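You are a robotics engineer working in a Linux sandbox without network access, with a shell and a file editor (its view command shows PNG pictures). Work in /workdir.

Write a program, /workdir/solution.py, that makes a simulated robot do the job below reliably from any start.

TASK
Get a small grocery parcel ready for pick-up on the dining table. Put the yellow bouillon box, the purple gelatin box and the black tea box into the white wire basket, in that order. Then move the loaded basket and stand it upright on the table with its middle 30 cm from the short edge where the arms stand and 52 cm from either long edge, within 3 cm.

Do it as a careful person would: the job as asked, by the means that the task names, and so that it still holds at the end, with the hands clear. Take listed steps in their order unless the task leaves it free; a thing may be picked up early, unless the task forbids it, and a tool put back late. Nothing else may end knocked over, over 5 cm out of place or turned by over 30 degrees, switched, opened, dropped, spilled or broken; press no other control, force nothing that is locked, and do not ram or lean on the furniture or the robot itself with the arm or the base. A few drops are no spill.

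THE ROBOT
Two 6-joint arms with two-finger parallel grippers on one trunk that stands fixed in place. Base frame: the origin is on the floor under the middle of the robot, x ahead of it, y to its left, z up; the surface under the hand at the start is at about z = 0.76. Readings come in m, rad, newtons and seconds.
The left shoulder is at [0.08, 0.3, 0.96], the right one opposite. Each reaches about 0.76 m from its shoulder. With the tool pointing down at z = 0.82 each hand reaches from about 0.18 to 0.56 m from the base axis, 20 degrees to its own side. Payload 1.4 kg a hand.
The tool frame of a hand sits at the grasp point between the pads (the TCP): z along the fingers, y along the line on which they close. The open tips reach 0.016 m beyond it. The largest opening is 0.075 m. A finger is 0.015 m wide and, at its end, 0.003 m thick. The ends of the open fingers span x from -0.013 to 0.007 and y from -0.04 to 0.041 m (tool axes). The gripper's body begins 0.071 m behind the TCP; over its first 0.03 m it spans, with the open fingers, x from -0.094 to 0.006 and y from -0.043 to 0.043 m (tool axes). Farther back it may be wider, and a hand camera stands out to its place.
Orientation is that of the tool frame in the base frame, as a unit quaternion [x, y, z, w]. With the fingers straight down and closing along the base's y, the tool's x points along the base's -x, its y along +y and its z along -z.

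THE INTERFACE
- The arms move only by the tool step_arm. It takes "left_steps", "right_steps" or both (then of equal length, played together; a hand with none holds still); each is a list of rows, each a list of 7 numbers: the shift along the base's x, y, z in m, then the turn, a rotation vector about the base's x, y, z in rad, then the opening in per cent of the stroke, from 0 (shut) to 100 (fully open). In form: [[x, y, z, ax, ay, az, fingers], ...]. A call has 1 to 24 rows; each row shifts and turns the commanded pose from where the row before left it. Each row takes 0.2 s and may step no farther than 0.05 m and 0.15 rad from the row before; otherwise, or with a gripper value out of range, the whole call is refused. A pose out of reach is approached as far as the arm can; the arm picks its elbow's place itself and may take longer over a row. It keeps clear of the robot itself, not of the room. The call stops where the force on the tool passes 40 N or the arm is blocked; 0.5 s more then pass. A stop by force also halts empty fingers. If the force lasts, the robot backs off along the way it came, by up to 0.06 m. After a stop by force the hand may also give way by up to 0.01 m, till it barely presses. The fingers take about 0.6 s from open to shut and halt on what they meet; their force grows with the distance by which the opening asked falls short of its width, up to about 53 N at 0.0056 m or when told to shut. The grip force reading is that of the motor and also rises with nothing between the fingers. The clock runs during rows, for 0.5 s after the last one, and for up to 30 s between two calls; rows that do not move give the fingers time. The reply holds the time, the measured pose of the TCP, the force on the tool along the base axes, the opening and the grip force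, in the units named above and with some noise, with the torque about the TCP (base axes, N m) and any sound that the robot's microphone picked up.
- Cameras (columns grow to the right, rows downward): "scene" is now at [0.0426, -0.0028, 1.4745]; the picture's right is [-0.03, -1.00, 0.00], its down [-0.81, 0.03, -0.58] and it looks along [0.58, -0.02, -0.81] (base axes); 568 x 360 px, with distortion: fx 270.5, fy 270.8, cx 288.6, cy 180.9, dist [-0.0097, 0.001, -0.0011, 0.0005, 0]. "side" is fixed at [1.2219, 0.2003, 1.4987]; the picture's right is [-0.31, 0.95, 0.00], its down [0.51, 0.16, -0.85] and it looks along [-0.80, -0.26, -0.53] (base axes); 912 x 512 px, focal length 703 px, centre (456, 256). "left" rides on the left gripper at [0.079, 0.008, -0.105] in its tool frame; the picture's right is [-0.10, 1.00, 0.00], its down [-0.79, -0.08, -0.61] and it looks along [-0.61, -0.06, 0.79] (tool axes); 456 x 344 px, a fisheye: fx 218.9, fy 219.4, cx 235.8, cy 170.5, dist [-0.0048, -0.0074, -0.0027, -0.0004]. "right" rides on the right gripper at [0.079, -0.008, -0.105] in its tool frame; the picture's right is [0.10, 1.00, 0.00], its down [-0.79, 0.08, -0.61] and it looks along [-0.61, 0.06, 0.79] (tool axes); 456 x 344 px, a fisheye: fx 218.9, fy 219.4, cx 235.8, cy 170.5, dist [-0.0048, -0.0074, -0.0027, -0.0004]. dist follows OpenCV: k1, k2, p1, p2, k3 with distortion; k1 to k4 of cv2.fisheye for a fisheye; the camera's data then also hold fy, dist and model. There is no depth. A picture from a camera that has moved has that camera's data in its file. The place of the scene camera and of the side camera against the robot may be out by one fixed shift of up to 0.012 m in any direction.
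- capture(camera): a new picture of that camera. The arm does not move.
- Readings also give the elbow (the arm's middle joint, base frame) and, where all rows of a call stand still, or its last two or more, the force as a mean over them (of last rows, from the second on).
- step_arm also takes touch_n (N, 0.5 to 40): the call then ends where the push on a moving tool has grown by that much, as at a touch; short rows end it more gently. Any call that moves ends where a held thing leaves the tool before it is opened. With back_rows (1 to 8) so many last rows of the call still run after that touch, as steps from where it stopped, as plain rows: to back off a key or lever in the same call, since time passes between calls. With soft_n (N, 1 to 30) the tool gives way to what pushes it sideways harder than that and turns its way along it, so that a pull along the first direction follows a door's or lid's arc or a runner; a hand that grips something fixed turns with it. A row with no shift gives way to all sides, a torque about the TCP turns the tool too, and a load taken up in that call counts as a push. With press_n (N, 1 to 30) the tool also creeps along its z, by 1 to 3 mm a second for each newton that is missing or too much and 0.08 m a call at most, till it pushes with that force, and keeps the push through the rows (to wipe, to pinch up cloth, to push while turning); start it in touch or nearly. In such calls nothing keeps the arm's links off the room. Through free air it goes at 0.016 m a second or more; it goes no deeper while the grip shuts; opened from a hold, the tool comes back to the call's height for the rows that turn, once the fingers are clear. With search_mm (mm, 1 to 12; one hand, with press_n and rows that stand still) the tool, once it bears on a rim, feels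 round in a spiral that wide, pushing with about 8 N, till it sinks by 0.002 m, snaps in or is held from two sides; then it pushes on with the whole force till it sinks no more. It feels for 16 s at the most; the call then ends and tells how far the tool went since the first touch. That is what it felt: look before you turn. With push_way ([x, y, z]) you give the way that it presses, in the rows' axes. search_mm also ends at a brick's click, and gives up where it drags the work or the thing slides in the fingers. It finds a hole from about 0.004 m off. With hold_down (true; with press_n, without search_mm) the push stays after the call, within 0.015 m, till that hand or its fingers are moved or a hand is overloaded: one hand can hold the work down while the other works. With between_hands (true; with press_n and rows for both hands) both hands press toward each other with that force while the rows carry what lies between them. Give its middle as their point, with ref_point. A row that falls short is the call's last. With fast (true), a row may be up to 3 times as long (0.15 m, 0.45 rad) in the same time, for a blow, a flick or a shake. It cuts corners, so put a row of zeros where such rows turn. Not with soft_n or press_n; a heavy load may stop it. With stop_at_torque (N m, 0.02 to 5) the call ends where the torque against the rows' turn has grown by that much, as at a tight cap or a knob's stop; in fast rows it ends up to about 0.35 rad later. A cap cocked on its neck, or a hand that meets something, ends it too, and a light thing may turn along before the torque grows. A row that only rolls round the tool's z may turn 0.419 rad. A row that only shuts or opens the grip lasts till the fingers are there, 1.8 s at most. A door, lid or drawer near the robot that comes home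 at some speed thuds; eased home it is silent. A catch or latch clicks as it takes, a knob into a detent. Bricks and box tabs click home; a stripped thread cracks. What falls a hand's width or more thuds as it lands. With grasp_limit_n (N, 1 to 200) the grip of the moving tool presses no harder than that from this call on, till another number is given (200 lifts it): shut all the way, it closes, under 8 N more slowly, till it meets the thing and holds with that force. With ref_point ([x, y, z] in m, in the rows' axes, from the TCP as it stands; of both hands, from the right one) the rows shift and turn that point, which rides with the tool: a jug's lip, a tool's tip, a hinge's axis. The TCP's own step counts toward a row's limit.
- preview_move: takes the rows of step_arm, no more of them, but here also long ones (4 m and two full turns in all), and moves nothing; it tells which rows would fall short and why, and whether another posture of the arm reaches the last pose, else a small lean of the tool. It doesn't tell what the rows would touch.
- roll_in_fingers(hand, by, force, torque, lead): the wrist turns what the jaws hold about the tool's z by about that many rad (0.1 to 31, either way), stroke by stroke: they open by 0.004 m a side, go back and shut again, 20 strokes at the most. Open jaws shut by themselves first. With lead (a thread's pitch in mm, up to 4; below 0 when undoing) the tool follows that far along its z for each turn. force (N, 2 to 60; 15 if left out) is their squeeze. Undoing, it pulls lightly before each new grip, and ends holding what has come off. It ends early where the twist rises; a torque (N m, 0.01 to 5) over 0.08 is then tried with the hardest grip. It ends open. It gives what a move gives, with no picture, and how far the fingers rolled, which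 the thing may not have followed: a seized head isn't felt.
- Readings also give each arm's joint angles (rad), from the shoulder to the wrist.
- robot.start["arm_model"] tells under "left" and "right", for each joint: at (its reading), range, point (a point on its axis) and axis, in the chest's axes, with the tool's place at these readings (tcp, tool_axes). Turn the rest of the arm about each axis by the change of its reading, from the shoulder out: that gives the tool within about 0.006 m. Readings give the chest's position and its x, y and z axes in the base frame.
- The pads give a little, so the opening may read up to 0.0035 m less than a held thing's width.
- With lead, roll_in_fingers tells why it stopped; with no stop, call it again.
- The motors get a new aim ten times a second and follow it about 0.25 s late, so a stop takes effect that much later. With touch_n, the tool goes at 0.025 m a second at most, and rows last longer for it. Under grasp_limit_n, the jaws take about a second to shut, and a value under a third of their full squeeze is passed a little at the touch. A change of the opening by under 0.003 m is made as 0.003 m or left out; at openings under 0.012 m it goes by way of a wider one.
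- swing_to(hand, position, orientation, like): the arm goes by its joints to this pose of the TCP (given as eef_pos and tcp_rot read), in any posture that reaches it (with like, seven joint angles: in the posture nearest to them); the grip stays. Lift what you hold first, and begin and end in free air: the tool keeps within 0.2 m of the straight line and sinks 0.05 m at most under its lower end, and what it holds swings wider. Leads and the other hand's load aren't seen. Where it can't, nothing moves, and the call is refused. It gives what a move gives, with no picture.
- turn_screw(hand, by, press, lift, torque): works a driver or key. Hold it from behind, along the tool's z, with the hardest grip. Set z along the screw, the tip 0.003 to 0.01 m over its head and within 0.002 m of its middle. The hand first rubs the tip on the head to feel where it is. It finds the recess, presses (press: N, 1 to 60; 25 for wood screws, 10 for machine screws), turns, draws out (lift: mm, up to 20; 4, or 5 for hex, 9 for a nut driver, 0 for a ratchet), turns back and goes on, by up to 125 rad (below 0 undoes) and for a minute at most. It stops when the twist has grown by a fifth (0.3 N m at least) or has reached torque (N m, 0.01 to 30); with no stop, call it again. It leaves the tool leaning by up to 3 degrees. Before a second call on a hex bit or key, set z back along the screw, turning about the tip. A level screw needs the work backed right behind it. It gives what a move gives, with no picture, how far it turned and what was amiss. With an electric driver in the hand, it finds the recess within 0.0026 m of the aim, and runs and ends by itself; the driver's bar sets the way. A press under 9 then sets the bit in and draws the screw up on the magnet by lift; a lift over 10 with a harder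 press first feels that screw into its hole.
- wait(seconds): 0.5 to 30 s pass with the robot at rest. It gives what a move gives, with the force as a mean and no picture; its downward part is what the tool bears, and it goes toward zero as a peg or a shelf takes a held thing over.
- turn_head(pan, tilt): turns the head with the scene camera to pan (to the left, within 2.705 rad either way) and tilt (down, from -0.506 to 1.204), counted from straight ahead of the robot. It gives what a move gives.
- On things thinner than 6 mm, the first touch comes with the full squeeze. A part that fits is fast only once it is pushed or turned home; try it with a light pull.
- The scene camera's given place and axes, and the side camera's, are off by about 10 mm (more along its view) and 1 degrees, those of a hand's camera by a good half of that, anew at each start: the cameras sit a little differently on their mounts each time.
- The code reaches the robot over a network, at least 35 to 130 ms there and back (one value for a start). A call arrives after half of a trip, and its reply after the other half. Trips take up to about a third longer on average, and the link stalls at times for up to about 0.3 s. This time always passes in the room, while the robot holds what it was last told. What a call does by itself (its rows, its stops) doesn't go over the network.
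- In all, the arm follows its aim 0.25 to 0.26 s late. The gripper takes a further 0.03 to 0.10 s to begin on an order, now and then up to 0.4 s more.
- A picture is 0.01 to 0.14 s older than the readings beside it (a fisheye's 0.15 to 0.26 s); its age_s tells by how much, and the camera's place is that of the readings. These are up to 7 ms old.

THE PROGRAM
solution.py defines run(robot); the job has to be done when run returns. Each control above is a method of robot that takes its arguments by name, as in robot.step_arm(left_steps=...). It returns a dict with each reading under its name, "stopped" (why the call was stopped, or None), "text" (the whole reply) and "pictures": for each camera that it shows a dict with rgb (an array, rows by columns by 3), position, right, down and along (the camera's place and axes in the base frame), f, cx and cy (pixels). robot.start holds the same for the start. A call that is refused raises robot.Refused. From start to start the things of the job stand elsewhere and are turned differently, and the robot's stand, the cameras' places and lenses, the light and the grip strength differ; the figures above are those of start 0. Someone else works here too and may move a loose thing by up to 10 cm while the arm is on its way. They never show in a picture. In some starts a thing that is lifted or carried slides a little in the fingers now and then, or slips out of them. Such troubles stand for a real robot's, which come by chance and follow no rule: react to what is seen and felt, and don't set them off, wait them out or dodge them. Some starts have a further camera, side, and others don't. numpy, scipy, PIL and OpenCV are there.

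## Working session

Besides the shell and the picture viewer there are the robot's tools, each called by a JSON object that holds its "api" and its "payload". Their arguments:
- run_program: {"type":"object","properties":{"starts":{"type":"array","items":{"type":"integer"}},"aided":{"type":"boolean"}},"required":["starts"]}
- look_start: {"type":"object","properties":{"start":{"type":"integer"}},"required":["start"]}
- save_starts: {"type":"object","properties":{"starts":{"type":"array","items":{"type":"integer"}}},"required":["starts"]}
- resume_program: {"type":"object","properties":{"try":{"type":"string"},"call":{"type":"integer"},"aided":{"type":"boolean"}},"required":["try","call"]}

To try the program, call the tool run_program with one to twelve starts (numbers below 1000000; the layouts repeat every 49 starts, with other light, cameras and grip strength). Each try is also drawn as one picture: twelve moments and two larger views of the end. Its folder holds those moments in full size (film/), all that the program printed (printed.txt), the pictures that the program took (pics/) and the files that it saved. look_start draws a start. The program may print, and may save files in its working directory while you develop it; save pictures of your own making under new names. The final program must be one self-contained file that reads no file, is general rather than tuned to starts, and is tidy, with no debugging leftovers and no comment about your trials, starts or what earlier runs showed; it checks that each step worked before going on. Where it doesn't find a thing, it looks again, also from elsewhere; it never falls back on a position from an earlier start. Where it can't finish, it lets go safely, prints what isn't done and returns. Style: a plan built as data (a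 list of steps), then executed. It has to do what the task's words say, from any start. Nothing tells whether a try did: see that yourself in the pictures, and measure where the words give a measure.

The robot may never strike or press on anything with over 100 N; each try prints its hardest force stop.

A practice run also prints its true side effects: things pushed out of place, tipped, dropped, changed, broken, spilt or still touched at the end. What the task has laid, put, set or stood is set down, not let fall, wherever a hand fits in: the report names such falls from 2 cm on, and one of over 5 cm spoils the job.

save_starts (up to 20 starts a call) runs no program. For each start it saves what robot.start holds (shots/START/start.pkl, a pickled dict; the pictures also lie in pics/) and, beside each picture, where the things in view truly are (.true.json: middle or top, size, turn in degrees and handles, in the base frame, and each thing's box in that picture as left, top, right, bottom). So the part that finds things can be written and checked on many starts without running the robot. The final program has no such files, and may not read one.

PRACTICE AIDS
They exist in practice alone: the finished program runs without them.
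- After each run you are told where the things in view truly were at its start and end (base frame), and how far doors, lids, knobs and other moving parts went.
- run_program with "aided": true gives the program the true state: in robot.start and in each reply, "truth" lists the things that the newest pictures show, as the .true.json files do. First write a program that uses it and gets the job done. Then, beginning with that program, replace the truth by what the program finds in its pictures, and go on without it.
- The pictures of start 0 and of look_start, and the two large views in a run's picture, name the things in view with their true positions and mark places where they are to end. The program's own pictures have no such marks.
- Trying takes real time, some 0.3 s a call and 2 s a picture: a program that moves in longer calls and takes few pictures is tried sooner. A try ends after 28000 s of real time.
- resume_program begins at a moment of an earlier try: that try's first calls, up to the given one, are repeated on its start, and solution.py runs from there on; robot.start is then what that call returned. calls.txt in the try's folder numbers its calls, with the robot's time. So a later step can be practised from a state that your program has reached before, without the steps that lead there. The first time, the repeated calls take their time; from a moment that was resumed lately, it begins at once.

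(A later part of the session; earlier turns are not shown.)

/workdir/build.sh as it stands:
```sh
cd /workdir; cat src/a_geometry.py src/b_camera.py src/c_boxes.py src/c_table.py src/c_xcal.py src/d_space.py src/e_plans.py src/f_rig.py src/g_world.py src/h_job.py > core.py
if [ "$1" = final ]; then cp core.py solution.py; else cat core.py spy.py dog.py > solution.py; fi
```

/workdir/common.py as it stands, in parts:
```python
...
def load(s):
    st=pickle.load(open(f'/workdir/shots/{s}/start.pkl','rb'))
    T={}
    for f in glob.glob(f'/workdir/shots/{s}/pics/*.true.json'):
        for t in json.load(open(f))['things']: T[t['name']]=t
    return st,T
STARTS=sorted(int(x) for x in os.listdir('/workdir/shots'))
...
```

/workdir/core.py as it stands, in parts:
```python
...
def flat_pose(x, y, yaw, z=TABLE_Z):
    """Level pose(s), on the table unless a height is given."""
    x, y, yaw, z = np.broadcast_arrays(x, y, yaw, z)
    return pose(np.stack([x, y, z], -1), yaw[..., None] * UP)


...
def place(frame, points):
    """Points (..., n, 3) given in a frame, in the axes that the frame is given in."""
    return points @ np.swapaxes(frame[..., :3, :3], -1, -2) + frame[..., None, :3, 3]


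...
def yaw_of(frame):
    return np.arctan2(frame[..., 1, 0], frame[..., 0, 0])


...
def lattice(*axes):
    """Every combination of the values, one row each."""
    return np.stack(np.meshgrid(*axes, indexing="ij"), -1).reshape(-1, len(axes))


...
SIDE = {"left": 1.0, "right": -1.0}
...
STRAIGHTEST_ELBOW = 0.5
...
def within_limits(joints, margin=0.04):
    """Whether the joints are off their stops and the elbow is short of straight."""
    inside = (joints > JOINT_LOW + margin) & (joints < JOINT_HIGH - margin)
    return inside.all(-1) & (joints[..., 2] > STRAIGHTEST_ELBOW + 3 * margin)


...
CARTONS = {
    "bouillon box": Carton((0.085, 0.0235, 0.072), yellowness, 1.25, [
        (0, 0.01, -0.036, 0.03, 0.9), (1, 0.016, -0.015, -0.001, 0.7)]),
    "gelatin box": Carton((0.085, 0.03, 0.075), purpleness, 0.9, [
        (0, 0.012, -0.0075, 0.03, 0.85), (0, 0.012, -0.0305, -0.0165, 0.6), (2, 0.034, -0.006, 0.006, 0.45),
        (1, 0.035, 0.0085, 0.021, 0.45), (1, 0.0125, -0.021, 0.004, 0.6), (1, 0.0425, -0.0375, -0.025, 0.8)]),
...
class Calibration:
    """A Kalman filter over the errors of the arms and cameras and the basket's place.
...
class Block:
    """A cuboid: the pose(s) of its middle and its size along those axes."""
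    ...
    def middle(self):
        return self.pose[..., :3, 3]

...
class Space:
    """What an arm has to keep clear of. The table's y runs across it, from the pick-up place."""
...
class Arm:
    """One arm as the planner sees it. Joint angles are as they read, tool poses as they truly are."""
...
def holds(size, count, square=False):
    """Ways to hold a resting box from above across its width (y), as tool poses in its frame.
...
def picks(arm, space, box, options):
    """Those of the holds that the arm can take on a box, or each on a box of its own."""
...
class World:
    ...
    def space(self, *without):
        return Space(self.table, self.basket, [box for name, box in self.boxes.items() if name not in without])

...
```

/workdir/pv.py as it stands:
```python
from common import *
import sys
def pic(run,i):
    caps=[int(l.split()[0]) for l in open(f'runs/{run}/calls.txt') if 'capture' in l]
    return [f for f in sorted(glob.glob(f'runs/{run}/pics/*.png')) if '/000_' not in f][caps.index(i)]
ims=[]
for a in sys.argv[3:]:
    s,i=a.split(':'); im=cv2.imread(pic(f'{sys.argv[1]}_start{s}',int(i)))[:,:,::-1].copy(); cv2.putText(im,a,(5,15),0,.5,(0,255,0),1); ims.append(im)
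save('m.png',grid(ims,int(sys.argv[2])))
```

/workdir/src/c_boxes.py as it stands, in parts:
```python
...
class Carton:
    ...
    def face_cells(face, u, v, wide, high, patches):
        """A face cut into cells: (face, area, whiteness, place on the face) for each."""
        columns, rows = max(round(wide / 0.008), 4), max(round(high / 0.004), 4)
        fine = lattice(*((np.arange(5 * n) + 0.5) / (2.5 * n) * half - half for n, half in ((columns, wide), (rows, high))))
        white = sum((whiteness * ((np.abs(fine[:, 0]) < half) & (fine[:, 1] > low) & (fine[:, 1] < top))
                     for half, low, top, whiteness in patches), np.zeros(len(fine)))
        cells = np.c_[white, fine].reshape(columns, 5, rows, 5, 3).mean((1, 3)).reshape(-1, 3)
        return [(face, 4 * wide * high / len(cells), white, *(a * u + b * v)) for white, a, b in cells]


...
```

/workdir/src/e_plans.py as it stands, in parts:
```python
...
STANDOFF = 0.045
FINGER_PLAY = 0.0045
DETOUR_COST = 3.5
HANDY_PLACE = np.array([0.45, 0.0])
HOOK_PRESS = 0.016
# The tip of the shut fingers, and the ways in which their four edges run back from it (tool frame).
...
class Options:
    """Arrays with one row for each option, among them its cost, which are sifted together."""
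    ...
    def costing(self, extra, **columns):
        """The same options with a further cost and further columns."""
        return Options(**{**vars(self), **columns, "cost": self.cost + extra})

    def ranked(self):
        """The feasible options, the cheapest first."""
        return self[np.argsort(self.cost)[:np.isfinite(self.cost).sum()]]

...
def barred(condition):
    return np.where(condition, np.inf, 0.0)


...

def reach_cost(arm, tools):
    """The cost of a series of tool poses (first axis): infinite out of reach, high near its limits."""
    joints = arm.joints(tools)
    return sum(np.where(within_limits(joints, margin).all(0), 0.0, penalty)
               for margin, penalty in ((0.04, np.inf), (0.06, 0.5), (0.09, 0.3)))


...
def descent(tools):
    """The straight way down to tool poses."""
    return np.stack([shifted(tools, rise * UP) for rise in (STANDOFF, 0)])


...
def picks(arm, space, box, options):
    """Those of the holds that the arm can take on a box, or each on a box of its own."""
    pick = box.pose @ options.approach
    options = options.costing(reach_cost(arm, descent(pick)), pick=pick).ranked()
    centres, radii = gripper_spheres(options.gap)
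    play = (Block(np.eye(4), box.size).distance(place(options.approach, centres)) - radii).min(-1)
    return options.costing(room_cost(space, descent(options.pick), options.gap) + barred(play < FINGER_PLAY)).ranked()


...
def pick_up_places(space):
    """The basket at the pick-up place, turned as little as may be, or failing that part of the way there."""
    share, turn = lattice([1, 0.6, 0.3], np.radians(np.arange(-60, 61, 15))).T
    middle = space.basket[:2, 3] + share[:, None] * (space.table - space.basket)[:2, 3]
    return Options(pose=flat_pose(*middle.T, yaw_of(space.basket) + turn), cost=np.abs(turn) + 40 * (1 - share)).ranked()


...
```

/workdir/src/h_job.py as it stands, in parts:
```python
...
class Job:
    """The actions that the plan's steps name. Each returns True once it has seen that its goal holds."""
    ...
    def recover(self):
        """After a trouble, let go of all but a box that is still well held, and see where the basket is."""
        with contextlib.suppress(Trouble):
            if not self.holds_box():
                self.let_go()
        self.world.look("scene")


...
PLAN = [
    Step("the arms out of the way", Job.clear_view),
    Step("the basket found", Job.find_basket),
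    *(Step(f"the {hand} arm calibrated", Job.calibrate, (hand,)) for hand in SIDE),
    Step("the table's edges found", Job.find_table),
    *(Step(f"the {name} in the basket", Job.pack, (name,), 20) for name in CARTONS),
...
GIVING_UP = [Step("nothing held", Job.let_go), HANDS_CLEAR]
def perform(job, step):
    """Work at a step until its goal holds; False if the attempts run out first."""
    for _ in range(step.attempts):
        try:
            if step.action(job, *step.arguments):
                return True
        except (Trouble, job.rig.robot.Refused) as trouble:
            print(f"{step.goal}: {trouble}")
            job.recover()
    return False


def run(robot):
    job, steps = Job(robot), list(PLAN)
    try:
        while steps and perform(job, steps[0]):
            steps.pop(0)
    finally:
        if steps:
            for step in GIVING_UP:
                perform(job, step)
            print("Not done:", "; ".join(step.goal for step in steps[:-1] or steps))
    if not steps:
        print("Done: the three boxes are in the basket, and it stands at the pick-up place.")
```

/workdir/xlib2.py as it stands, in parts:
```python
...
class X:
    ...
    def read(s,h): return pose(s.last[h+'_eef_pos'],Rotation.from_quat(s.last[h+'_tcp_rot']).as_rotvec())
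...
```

View /workdir/v/m.png

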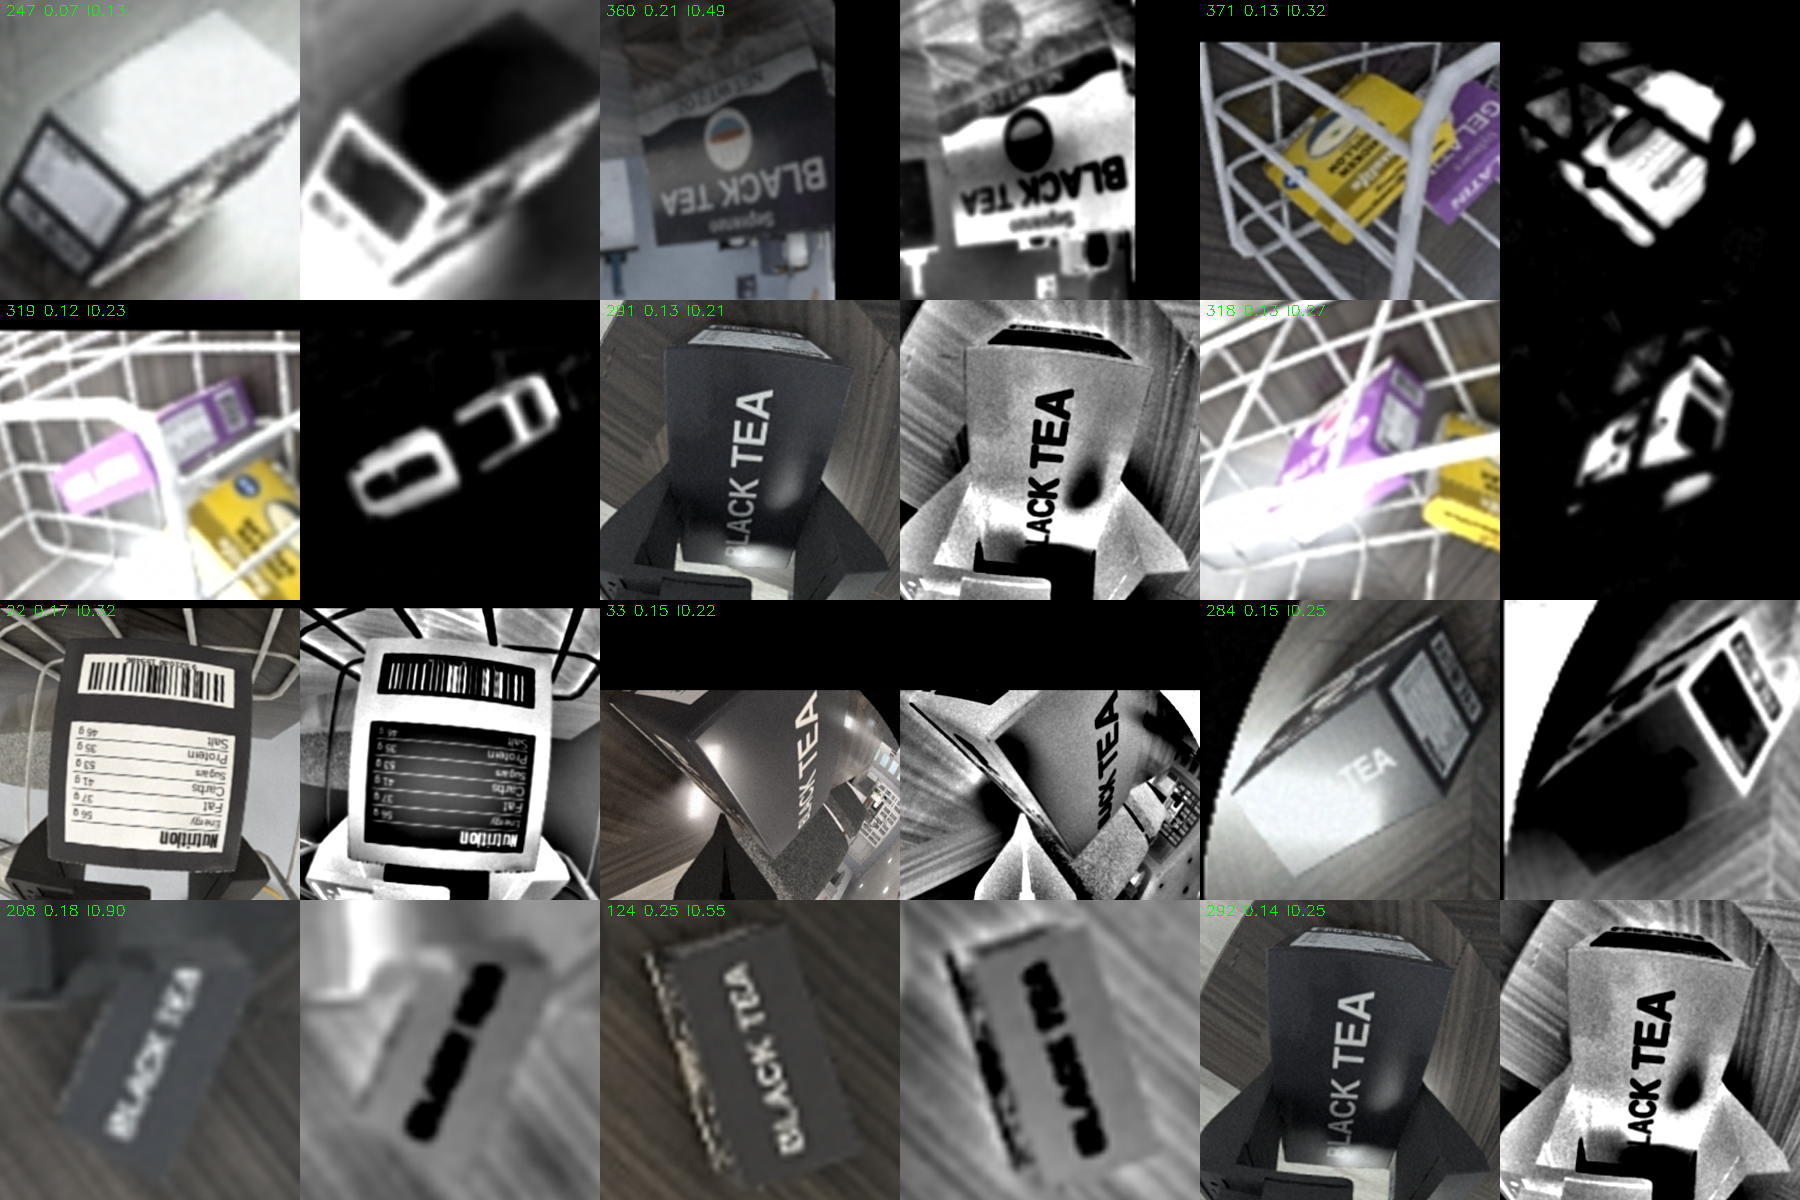

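```bash
cd /workdir && python3 pv.py 017 3 35:252 35:268 35:279 35:197 41:75 41:82 && awk '$1>=66 && $1<=100' runs/017_start41/notes.txt | cut -c1-200 | head -30
```

```text
66  look scene True (0.581,-0.200,0.760,0) true(0.579,-0.201,0.845,0) t0
67  look right False (0.581,-0.200,0.760,0) true(0.579,-0.201,0.845,0) t0
67   sight right bou  q0.85 l0.92 s0.92 v1.00 exp (0.485,0.170,0.796,49) got (0.487,0.173,0.800,48) d6 true(0.485,0.169,0.796,49) t0 
74    fingers [('r', 0.0233, 3.4)]
75  look right False (0.581,-0.200,0.760,0) true(0.579,-0.201,0.845,0) t0
75   sight right bou held q-0.02 l-0.03 s0.82 v1.00 exp (0.485,0.172,0.793,48) got (0.487,0.175,0.801,50)  true(0.485,0.169,0.796,48) t1 FAIL
77  look right False (0.581,-0.200,0.760,0) true(0.579,-0.201,0.845,0) t0
77   sight right bou held q0.03 l0.03 s0.85 v1.00 exp (0.482,0.168,0.823,48) got (0.485,0.172,0.831,50)  true(0.482,0.166,0.825,48) t2 FAIL
81  look scene True (0.581,-0.200,0.760,0) true(0.579,-0.201,0.845,0) t0
82  look right False (0.581,-0.200,0.760,0) true(0.579,-0.201,0.845,0) t0
82   sight right bou held q0.08 l0.10 s0.82 v1.00 exp (0.608,-0.102,0.954,69) got (0.607,-0.100,0.961,72)  true(0.604,-0.103,0.961,69) t13 FAIL
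87  look scene True (0.581,-0.200,0.760,0) true(0.579,-0.201,0.845,0) t0
88  look right True (0.582,-0.200,0.760,0) true(0.579,-0.201,0.845,0) t0
88   sight right bou held q0.96 l1.05 s0.91 v1.00 exp (0.612,-0.152,0.845,58) got (0.615,-0.149,0.851,56) d8 true(0.61,-0.153,0.853,58) t1 
88 SLID
88 NEWPUT [0.05482545] (0.612,-0.150,0.802,58) (0.613,-0.150,0.802,58)
93  look scene True (0.581,-0.200,0.760,0) true(0.579,-0.201,0.845,0) t0
94  look right True (0.582,-0.201,0.760,0) true(0.579,-0.201,0.845,0) t0
94   sight right bou held q0.88 l1.05 s0.84 v1.00 exp (0.611,-0.150,0.844,58) got (0.612,-0.151,0.843,58) d3 true(0.607,-0.154,0.845,60) t2 
95    lower [0.1]
97    lowered [5.1]
98    fingers [('r', 0.0395, 5.4)]
100  look right True (0.582,-0.201,0.760,0) true(0.579,-0.201,0.845,0) t0
100   sight right bou  q0.88 l0.97 s0.91 v1.00 exp (0.613,-0.151,0.802,58) got (0.611,-0.153,0.802,59) d4 true(0.607,-0.154,0.802,60) t0 
100 PUT (0.613,-0.150,0.802,58)
```

View /workdir/v/m.png

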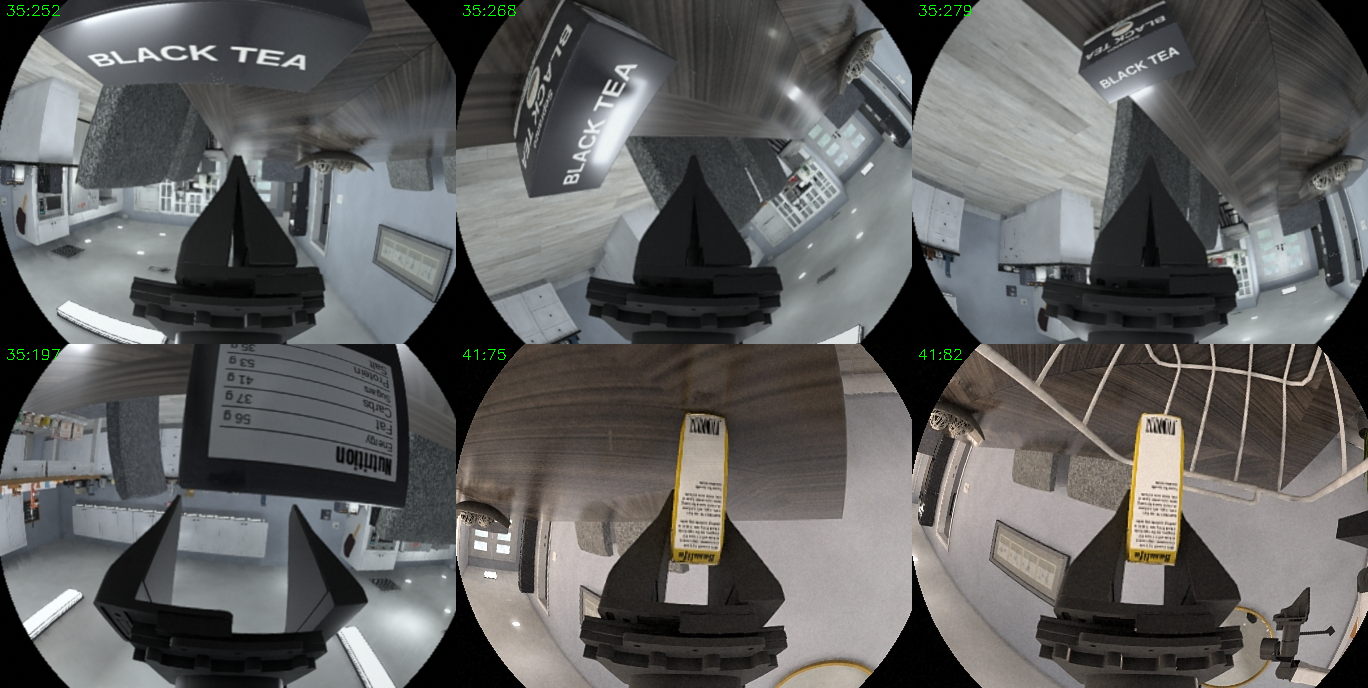

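```bash
cd /workdir && grep -l "left the tool" runs/*/calls.txt runs/*/printed.txt runs/*/notes.txt 2>/dev/null | cut -d/ -f2 | sort -u | tr '\n' ' '; echo; ls runs | grep -E "^01[0-9]" | tr '\n' ' '; echo; awk '$1>=84 && $1<=108' runs/017_start6/notes.txt | grep -E "bou|TROUBLE|SLID|finger" | cut -c1-190; sed -n '93,99p' runs/017_start6/calls.txt | cut -c1-150; echo; awk '$1>=68 && $1<=78' runs/017_start13/notes.txt | grep -E "bou|TROUBLE|SLID|finger" | cut -c1-190; echo; grep -B8 -A6 "left the tool" runs/015_start5/notes.txt | grep -E "bou|TROUBLE|SLID|finger" | cut -c1-190
```

```text
010_start9 015_start5 017_start13 017_start6 
010_start0 010_start1 010_start12 010_start13 010_start29 010_start32 010_start4 010_start41 010_start48 010_start6 010_start7 010_start9 011_start13 011_start26 011_start62 012_start0 012_start1 013_start0 014_start0 015_start0 015_start11 015_start12 015_start14 015_start3 015_start32 015_start41 015_start5 015_start6 015_start7 015_start8 015_start9 016_start0 016_start10 016_start129 016_start31 016_start49 016_start80 017_start13 017_start14 017_start24 017_start35 017_start41 017_start6 017_start7 017_start9 
87    fingers [('r', 0.0234, 2.4)]
88   sight right bou held q0.46 l0.56 s0.81 v1.00 exp (0.558,0.116,0.794,40) got (0.557,0.116,0.800,40) d10 true(0.555,0.113,0.796,39) t0 
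90   sight right bou held q0.62 l0.75 s0.82 v1.00 exp (0.553,0.113,0.823,40) got (0.552,0.113,0.829,40) d8 true(0.551,0.11,0.825,39) t2 
96   sight right bou held q0.63 l0.85 s0.74 v1.00 exp (0.526,-0.264,0.945,-76) got (0.527,-0.262,0.942,-77) d5 true(0.526,-0.255,0.943,-77) t11 
96 SLID
97 TROUBLE stopped in row 6 (right hand): the held thing left the tool; the commanded pose is now the measured one
98    fingers [('r', 0.0398, 0.9)]
103   sight scene bou  q-0.23 l-0.34 s0.68 v1.00 exp (0.499,-0.298,0.802,-83) got (0.506,-0.298,0.801,-90)  true(0.571,-0.263,0.778,-90) t90 FAIL
103   SEARCH scene bou (0.590,-0.266,0.802,89) [0.085 0.024 0.072] true(0.571,-0.263,0.778,-90) t90
105   sight right bou  q0.18 l0.71 s0.30 v1.00 exp (0.591,-0.265,0.802,89) got (0.572,-0.264,0.799,91) d20 true(0.571,-0.263,0.778,-90) t90 
107   sight scene bou  q0.26 l0.59 s0.43 v1.00 exp (0.572,-0.265,0.802,91) got (0.584,-0.265,0.802,101) d20 true(0.571,-0.263,0.778,-90) t90 
93 208.4 s step_arm
94 210.4 s step_arm
95 210.6 s capture
96 210.8 s capture
97 213.8 s step_arm
98 214.9 s step_arm
99 215.0 s capture

69    fingers [('l', 0.0235, 1.2)]
70   sight left bou held q0.48 l0.58 s0.83 v1.00 exp (0.482,0.329,0.795,123) got (0.482,0.327,0.796,123) d3 true(0.483,0.328,0.796,-57) t0 
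72   sight left bou held q0.48 l0.59 s0.82 v1.00 exp (0.479,0.328,0.834,123) got (0.479,0.327,0.835,123) d3 true(0.48,0.327,0.835,-57) t1 
73 TROUBLE stopped in row 2 (left hand): the held thing left the tool; the commanded pose is now the measured one
74    fingers [('l', 0.0401, 0.0)]

64   sight left bou  q0.46 l0.57 s0.80 v1.00 exp (0.449,0.229,0.796,82) got (0.449,0.224,0.797,83) d5 true(0.45,0.224,0.796,83) t0 
69    fingers [('l', 0.0232, 0.9)]
70   sight left bou held q0.48 l0.57 s0.83 v0.96 exp (0.448,0.224,0.796,83) got (0.449,0.225,0.794,83) d2 true(0.45,0.224,0.796,83) t1 
72   sight left bou held q0.45 l0.57 s0.79 v0.96 exp (0.448,0.224,0.837,83) got (0.448,0.225,0.835,83) d3 true(0.448,0.224,0.836,83) t0 
76 TROUBLE stopped in row 7 (left hand): the held thing left the tool; the commanded pose is now the measured one
104    fingers [('l', 0.04, 10.3)]
113   sight scene bou  q0.13 l0.37 s0.38 v1.00 exp (0.528,0.065,0.802,-127) got (0.570,0.008,0.803,-124)  true(0.564,0.004,0.778,-94) t90 FAIL
```

```bash
cd /workdir && for r in runs/015_start* runs/017_start*; do echo "$r slid $(grep -c SLID $r/notes.txt) out $(grep -c 'left the tool' $r/notes.txt) transfers $(grep -c TRANSFER $r/notes.txt)"; done; grep -h -B1 SLID runs/017_start*/notes.txt runs/015_start*/notes.txt | grep held | cut -c1-170
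```

```text
runs/015_start0 slid 0 out 0 transfers 4
runs/015_start11 slid 1 out 0 transfers 3
runs/015_start12 slid 5 out 0 transfers 4
runs/015_start14 slid 0 out 0 transfers 2
runs/015_start3 slid 1 out 0 transfers 3
runs/015_start32 slid 2 out 0 transfers 6
runs/015_start41 slid 0 out 0 transfers 2
runs/015_start5 slid 1 out 1 transfers 3
runs/015_start6 slid 0 out 0 transfers 3
runs/015_start7 slid 0 out 0 transfers 2
runs/015_start8 slid 0 out 0 transfers 3
runs/015_start9 slid 1 out 0 transfers 2
runs/017_start13 slid 3 out 1 transfers 4
runs/017_start14 slid 0 out 0 transfers 3
runs/017_start24 slid 0 out 0 transfers 5
runs/017_start35 slid 1 out 0 transfers 8
runs/017_start41 slid 1 out 0 transfers 3
runs/017_start6 slid 2 out 1 transfers 3
runs/017_start7 slid 0 out 0 transfers 3
runs/017_start9 slid 3 out 0 transfers 4
106   sight left bou held q0.52 l0.65 s0.81 v0.88 exp (0.448,0.113,0.951,-48) got (0.455,0.106,0.926,-48) d30 true(0.447,0.111,0.949,132) t24 
112   sight left bou held q0.39 l0.55 s0.71 v0.88 exp (0.434,0.148,0.843,-74) got (0.435,0.150,0.841,-75) d8 true(0.44,0.147,0.857,105) t5 
225   sight right tea held q0.63 l0.90 s0.70 v0.99 exp (0.537,-0.359,0.835,115) got (0.537,-0.360,0.821,115) d19 true(0.537,-0.356,0.823,115) t3 
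75   sight right bou held q0.46 l0.72 s0.64 v0.95 exp (0.411,0.166,0.831,136) got (0.411,0.163,0.839,137) d10 true(0.407,0.156,0.835,-43) t12 
88   sight right bou held q0.96 l1.05 s0.91 v1.00 exp (0.612,-0.152,0.845,58) got (0.615,-0.149,0.851,56) d8 true(0.61,-0.153,0.853,58) t1 
96   sight right bou held q0.63 l0.85 s0.74 v1.00 exp (0.526,-0.264,0.945,-76) got (0.527,-0.262,0.942,-77) d5 true(0.526,-0.255,0.943,-77) t11 
135   sight right gel held q0.44 l0.55 s0.80 v1.00 exp (0.536,-0.260,0.949,106) got (0.539,-0.261,0.942,105) d11 true(0.538,-0.26,0.944,105) t17 
68   sight left bou held q0.37 l0.60 s0.62 v0.93 exp (0.435,0.444,0.833,23) got (0.440,0.444,0.830,21) d12 true(0.438,0.443,0.836,-157) t1 
78   sight left bou held q0.51 l0.59 s0.87 v0.88 exp (0.464,0.233,0.846,-65) got (0.458,0.233,0.824,-64) d26 true(0.464,0.236,0.85,114) t7 
276   sight right tea held q0.48 l0.73 s0.65 v0.99 exp (0.462,-0.076,0.842,-32) got (0.466,-0.077,0.833,-32) d12 true(0.466,-0.076,0.836,-33) t2 
112   sight left bou held q0.93 l1.00 s0.93 v1.00 exp (0.478,-0.080,0.955,121) got (0.479,-0.082,0.939,121) d17 true(0.475,-0.079,0.94,121) t9 
68   sight left bou held q0.69 l0.80 s0.87 v1.00 exp (0.757,0.311,0.825,157) got (0.754,0.311,0.799,157) d26 true(0.747,0.311,0.799,-23) t2 
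73   sight left bou held q0.86 l0.96 s0.90 v1.00 exp (0.638,0.139,0.953,-156) got (0.639,0.139,0.946,-156) d10 true(0.631,0.134,0.948,23) t8 
105   sight right gel held q0.39 l0.42 s0.93 v1.00 exp (0.325,-0.240,0.839,45) got (0.326,-0.240,0.817,44) d24 true(0.328,-0.241,0.818,-136) t0 
110   sight right gel held q0.33 l0.43 s0.76 v1.00 exp (0.515,0.038,0.963,149) got (0.510,0.041,0.958,150) d9 true(0.507,0.038,0.963,-31) t14 
181   sight right tea held q0.89 l1.03 s0.86 v0.76 exp (0.555,0.116,0.848,65) got (0.554,0.114,0.834,65) d19 true(0.549,0.108,0.836,66) t1 
117   sight right gel held q0.34 l0.36 s0.94 v0.96 exp (0.449,-0.301,0.837,111) got (0.448,-0.300,0.836,111) d2 true(0.45,-0.301,0.839,-70) t0 
232   sight right tea held q0.43 l0.81 s0.53 v0.96 exp (0.468,-0.235,0.836,-119) got (0.470,-0.231,0.817,-119) d32 true(0.467,-0.239,0.837,-119) t1 
238   sight right tea held q0.32 l0.58 s0.55 v0.97 exp (0.467,-0.135,0.840,-68) got (0.467,-0.138,0.852,-69) d19 true(0.471,-0.14,0.857,-69) t7 
205   sight right tea held q0.57 l0.96 s0.59 v0.96 exp (0.550,-0.428,0.927,83) got (0.551,-0.431,0.920,81) d9 true(0.551,-0.43,0.922,82) t21 
118   sight right gel held q0.66 l0.67 s0.98 v0.70 exp (0.533,0.117,0.848,58) got (0.534,0.119,0.843,58) d10 true(0.534,0.117,0.84,-122) t1 
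```

```bash
cd /workdir && rm -rf /tmp/src_017 && cp -r src /tmp/src_017 && python3 - <<'E'
import re
def sub(f,a,b):
    s=open(f).read(); assert s.count(a)==1,(f,a,s.count(a)); open(f,'w').write(s.replace(a,b))
sub('src/e_plans.py','''def reach_cost(arm, tools):
    """The cost of a series of tool poses (first axis): infinite out of reach, high near its limits."""
    joints = arm.joints(tools)
    return sum(np.where(within_limits(joints, margin).all(0), 0.0, penalty)
               for margin, penalty in ((0.04, np.inf), (0.06, 0.5), (0.09, 0.3)))
''','''def reach_cost(arm, tools, elbow=STRAIGHTEST_ELBOW):
    """The cost of a series of tool poses (first axis): infinite out of reach, high near its limits."""
    joints = arm.joints(tools)
    return barred((joints[..., 2] < elbow).any(0)) + sum(
        np.where(within_limits(joints, margin).all(0), 0.0, penalty)
        for margin, penalty in ((0.04, np.inf), (0.06, 0.5), (0.09, 0.3)))
''')
sub('src/e_plans.py','options = options.costing(reach_cost(arm, descent(pick)), pick=pick).ranked()','options = options.costing(reach_cost(arm, descent(pick), PICKING_ELBOW), pick=pick).ranked()')
sub('src/e_plans.py','''FINGER_PLAY = 0.0045
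''','''FINGER_PLAY = 0.0045
# An elbow bent this much leaves reach to spare for a box that is a little farther off than it seemed.
PICKING_ELBOW = 0.78
''')
sub('src/e_plans.py','''    return Options(pose=flat_pose(*middle.T, yaw_of(space.basket) + turn), cost=np.abs(turn) + 40 * (1 - share)).ranked()
''','''    baskets = flat_pose(*middle.T, yaw_of(space.basket) + turn)
    return Options(pose=baskets, cost=np.abs(turn) + 40 * (1 - share)).ranked()
''')
sub('src/c_boxes.py','''        fine = lattice(*((np.arange(5 * n) + 0.5) / (2.5 * n) * half - half for n, half in ((columns, wide), (rows, high))))
''','''        fine = lattice(*((np.arange(5 * n) + 0.5) / (2.5 * n) - 1 for n in (columns, rows))) * [wide, high]
''')
sub('src/h_job.py','''        except (Trouble, job.rig.robot.Refused) as trouble:
            print(f"{step.goal}: {trouble}")
            job.recover()
    return False


def run(robot):
    job, steps = Job(robot), list(PLAN)
    try:
        while steps and perform(job, steps[0]):
            steps.pop(0)
    finally:
        if steps:
            for step in GIVING_UP:
                perform(job, step)
            print("Not done:", "; ".join(step.goal for step in steps[:-1] or steps))
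    if not steps:
        print("Done: the three boxes are in the basket, and it stands at the pick-up place.")
''','''        except troubles as trouble:
            print(f"{step.goal}: {trouble}")
            with contextlib.suppress(*troubles):
                job.recover()
    return False


def run(robot):
    job, steps = Job(robot), list(PLAN)
    while steps and perform(job, steps[0]):
        steps.pop(0)
    if not steps:
        print("Done: the three boxes are in the basket, and it stands at the pick-up place.")
        return
    for step in GIVING_UP:
        perform(job, step)
    print("Not done:", "; ".join(step.goal for step in steps[:-1] or steps))
''')
sub('src/h_job.py','''    """Work at a step until its goal holds; False if the attempts run out first."""
''','''    """Work at a step until its goal holds; False if the attempts run out first."""
    troubles = Trouble, job.rig.robot.Refused, ArithmeticError, LookupError, ValueError
''')
E
sh build.sh; cat t32.py; cat t30.py | head -40; sed -n 1,200p mock.py | cut -c1-220
```

```text
from common import *
from core import *
import time
c=Calibration(); sp=Space(flat_pose(.62,-.02,0),flat_pose(.45,.35,0),[])
for s in (6,7,9,13,14,24,26,31,35,41):
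    T=load(s)[1]; t=T['box of black tea']; b=Block(flat_pose(*t['centre'][:2],np.radians(t['yaw']),.7975),CARTONS['tea box'].size)
    for h in SIDE:
        a=Arm(h,c); t0=time.time(); o=drags(a,sp,b)
        if not len(o): continue
        w=o[0]; B=w.boxes[-1]; out=B[:2,3]-ARM_BASE[h][:2]
        print(s,h,len(o),f'c{w.cost:.1f} {time.time()-t0:.1f}s tip',(1000*place(inv(w.edge)@w.hook,FINGERTIP[None])[0]).round(),'edge',(inv(b.pose)@w.edge)[:2,3].round(3),f'tilt {np.degrees(np.arccos(-w.hook[2,2])):.0f} q',a.joints(w.hook).round(2),'len',stride(w.tools[1],w.tools[-2]).round(3),f'r {norm(out):.2f} rel {np.degrees(wrap(yaw_of(B)-np.arctan2(out[1],out[0]),np.pi)):.0f}')
from common import *
from core import *
for s in STARTS:
    st,T=load(s)
    o=[]
    for n in ['bouillon box','box of gelatin','box of black tea','freezer basket']:
        t=T.get(n)
        if t is None: o.append('   -   '); continue
        c=np.array(t['centre']); h=nearer_hand(c); out=c[:2]-ARM_BASE[h][:2]
        b=np.degrees(np.arctan2(out[1],out[0]))
        o.append(f"({c[0]:.2f},{c[1]:+.2f},y{t['yaw']:4.0f} r{norm(out):.2f} rel{abs(wrap(t['yaw']-b,180)):3.0f})" if 'box' in n else f"({c[0]:.2f},{c[1]:+.2f},{t['yaw']:3.0f})")
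    print(f'{s:3d}',*o)
print(T['box of black tea'])
import sys,signal,importlib.util
from common import *; from kin import *
class Mock:
    class Refused(Exception): pass
    def __init__(s,n):
        s.start,T=load(n); s.start['truth']=list(T.values()); s.n=0; s.pics=0; s.held={}; s.start['text']=''
        s.p={h:np.array(s.start[h+'_eef_pos']) for h in SIDE}; s.R={h:Rot.from_quat(s.start[h+'_tcp_rot']) for h in SIDE}; s.g={h:.075 for h in SIDE}
    def rep(s):
        r=dict(s.start); r['pictures']={}; s.n+=1; assert s.n<3000
        for h in SIDE: r[h+"_eef_pos"]=list(s.p[h]); r[h+'_tcp_rot']=list(s.R[h].as_quat()); r[h+'_finger_gap']=s.g[h]; r[h+'_joint angles']=list(np.insert(ik(h,s.p[h],s.R[h].as_matrix())[0],2,0))
        return r
    def tool(s,h): T=np.eye(4); T[:3,:3]=s.R[h].as_matrix(); T[:3,3]=s.p[h]; return T
    def step_arm(s,**k):
        for h in SIDE:
            rows=k.get(h+'_steps') or []; assert len(rows)<=24; json.dumps(rows)
            for r in rows:
                assert np.linalg.norm(r[:3])<=.05 and np.linalg.norm(r[3:6])<=.15 and 0<=r[6]<=100
                s.p[h]=s.p[h]+r[:3]; s.R[h]=Rot.from_rotvec(r[3:6])*s.R[h]; T=s.tool(h)
                if r[6]>0: s.g[h]=r[6]*.00075; s.held.pop(h,None)
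                elif h not in s.held:
                    s.g[h]=0
                    for t in s.start['truth']:
                        if 'centre' not in t: continue
                        c=np.array(t['centre']); d=np.linalg.norm(c-s.p[h]); B=np.eye(4); B[:3,3]=c; B[:3,:3]=Rot.from_euler('z',t['yaw'],degrees=True).as_matrix()
                        if 'box' in t['name'] and d<.06: s.g[h]=t['size'][1]; s.held[h]=t,np.linalg.inv(T)@B
                        if t['name']=='freezer basket' and s.p[h][2]>.9 and s.p[h][2]<.95 and d<.23: s.g[h]=.006; s.held[h]=t,np.linalg.inv(T)@B
                if h in s.held: t,G=s.held[h]; B=T@G; t['centre']=B[:3,3].round(3).tolist(); t['yaw']=np.degrees(np.arctan2(B[1,0],B[0,0]))
                q,sl,mg=ik(h,s.p[h],s.R[h].as_matrix())
                if sl<0 or mg<0: print('  mock: out of reach',h,s.p[h],sl,mg)
        return s.rep()
    def wait(s,seconds): return s.rep()
    def capture(s,camera): s.pics+=1; return dict(text='',stopped=None,truth=s.start['truth'],pictures={camera:s.start['pictures'][camera]})
signal.alarm(500)
sp=importlib.util.spec_from_file_location('sol','/workdir/solution.py'); m=importlib.util.module_from_spec(sp); sp.loader.exec_module(m)
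D='/tmp/mock'+sys.argv[1]; os.makedirs(D,exist_ok=True); os.chdir(D)
def TT(n): return [t for t in r.start['truth'] if t['name']==m.TRUE.get(n,n)][0]
def TP(n): t=TT(n); return m.flat_pose(*t['centre'][:2],np.radians(t['yaw']),t['centre'][2])
def trk(c,v): c.move_basket(TP('freezer basket'),0,0); return True
m.Calibration.track=m.Calibration.relocate=trk; m.Calibration.learn_fingers=lambda *a:True
def near(T,P): return T if abs(m.wrap(m.yaw_of(T)-m.yaw_of(P)))<1.6 else T@m.flat_pose(0,0,np.pi,0)
m.World.sight=lambda w,v,n,b,sg: b.pose if sg is m.IN_HAND else near(TP(n),b.pose)
m.World.search=lambda w,v,n: w.rest(n,m.STANCES[0],TP(n))
def ft(v,b): return m.flat_pose(.58,-.184,-np.pi/4) if int(n)%49==12 else m.flat_pose(.62,-.02,0)
m.find_table=ft
m.Rig.lower=lambda g,H,most: g.glide({h:m.shifted(g.aimed_tool(h),-.006*m.UP) for h in H})
for n in sys.argv[1:]:
    r=Mock(int(n)); m.run(r); print('MOCK OK',n,'calls',r.n,'pics',r.pics); os.system('grep -h "TRANSFER\\|CARRY\\|DRAG\\|TROUB" notes.txt')
```

```bash
cd /workdir && cat > t34.py <<'E'
from common import *
from core import *
import core
c=Calibration(); arms=[Arm(h,c) for h in SIDE]
TRUE=dict(zip(CARTONS,['bouillon box','box of gelatin','box of black tea']))
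for s in STARTS:
    T=load(s)[1]; o=[]
    sp=Space(flat_pose(.62,-.02,0) if s%49!=12 else flat_pose(.58,-.184,-np.pi/4),None,[])
    for n,k in TRUE.items():
        t=T.get(k)
        if t is None: o.append('-'); continue
        b=Block(flat_pose(*t['centre'][:2],np.radians(t['yaw']),t['centre'][2]),CARTONS[n].size)
        r=[]
        for e in (0.5,0.78):
            core.PICKING_ELBOW=e
            r.append(sum(len(picks(a,sp,b,holds(b.size,8000))) for a in arms))
        o.append(r)
    if any(x!='-' and x[1]<150 for x in o): print(s,o)
E
timeout 500 python3 t34.py
```

```text
6 [[2063, 1847], [2622, 2503], [0, 0]]
7 [[2741, 2424], [2803, 2729], [0, 0]]
9 [[3247, 3174], [1277, 1016], [0, 0]]
12 [[155, 99], [4015, 3926], [2614, 2481]]
13 [[4802, 4779], [4105, 3992], [0, 0]]
14 [[3374, 3166], [4846, 4843], [0, 0]]
22 [[2526, 2288], [2789, 2667], [181, 111]]
24 [[4192, 3972], [3304, 3231], [220, 63]]
26 [[4763, 4780], [2759, 2658], [0, 0]]
31 [[2212, 1965], [7045, 6874], [0, 0]]
35 [[3798, 3748], [6150, 6222], [0, 0]]
41 [[5857, 5755], [3149, 3192], [0, 0]]
61 [[167, 92], [4020, 3887], [2651, 2514]]
110 [[150, 88], [4020, 3960], [2637, 2512]]
```

```bash
cd /workdir && sh build.sh final && python3 -c "import solution" && python3 -m pyflakes solution.py 2>&1 | head; wc -l solution.py; cp solution.py /tmp/final_018.py
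```

```text
python3.13: No module named pyflakes
2002 solution.py
```

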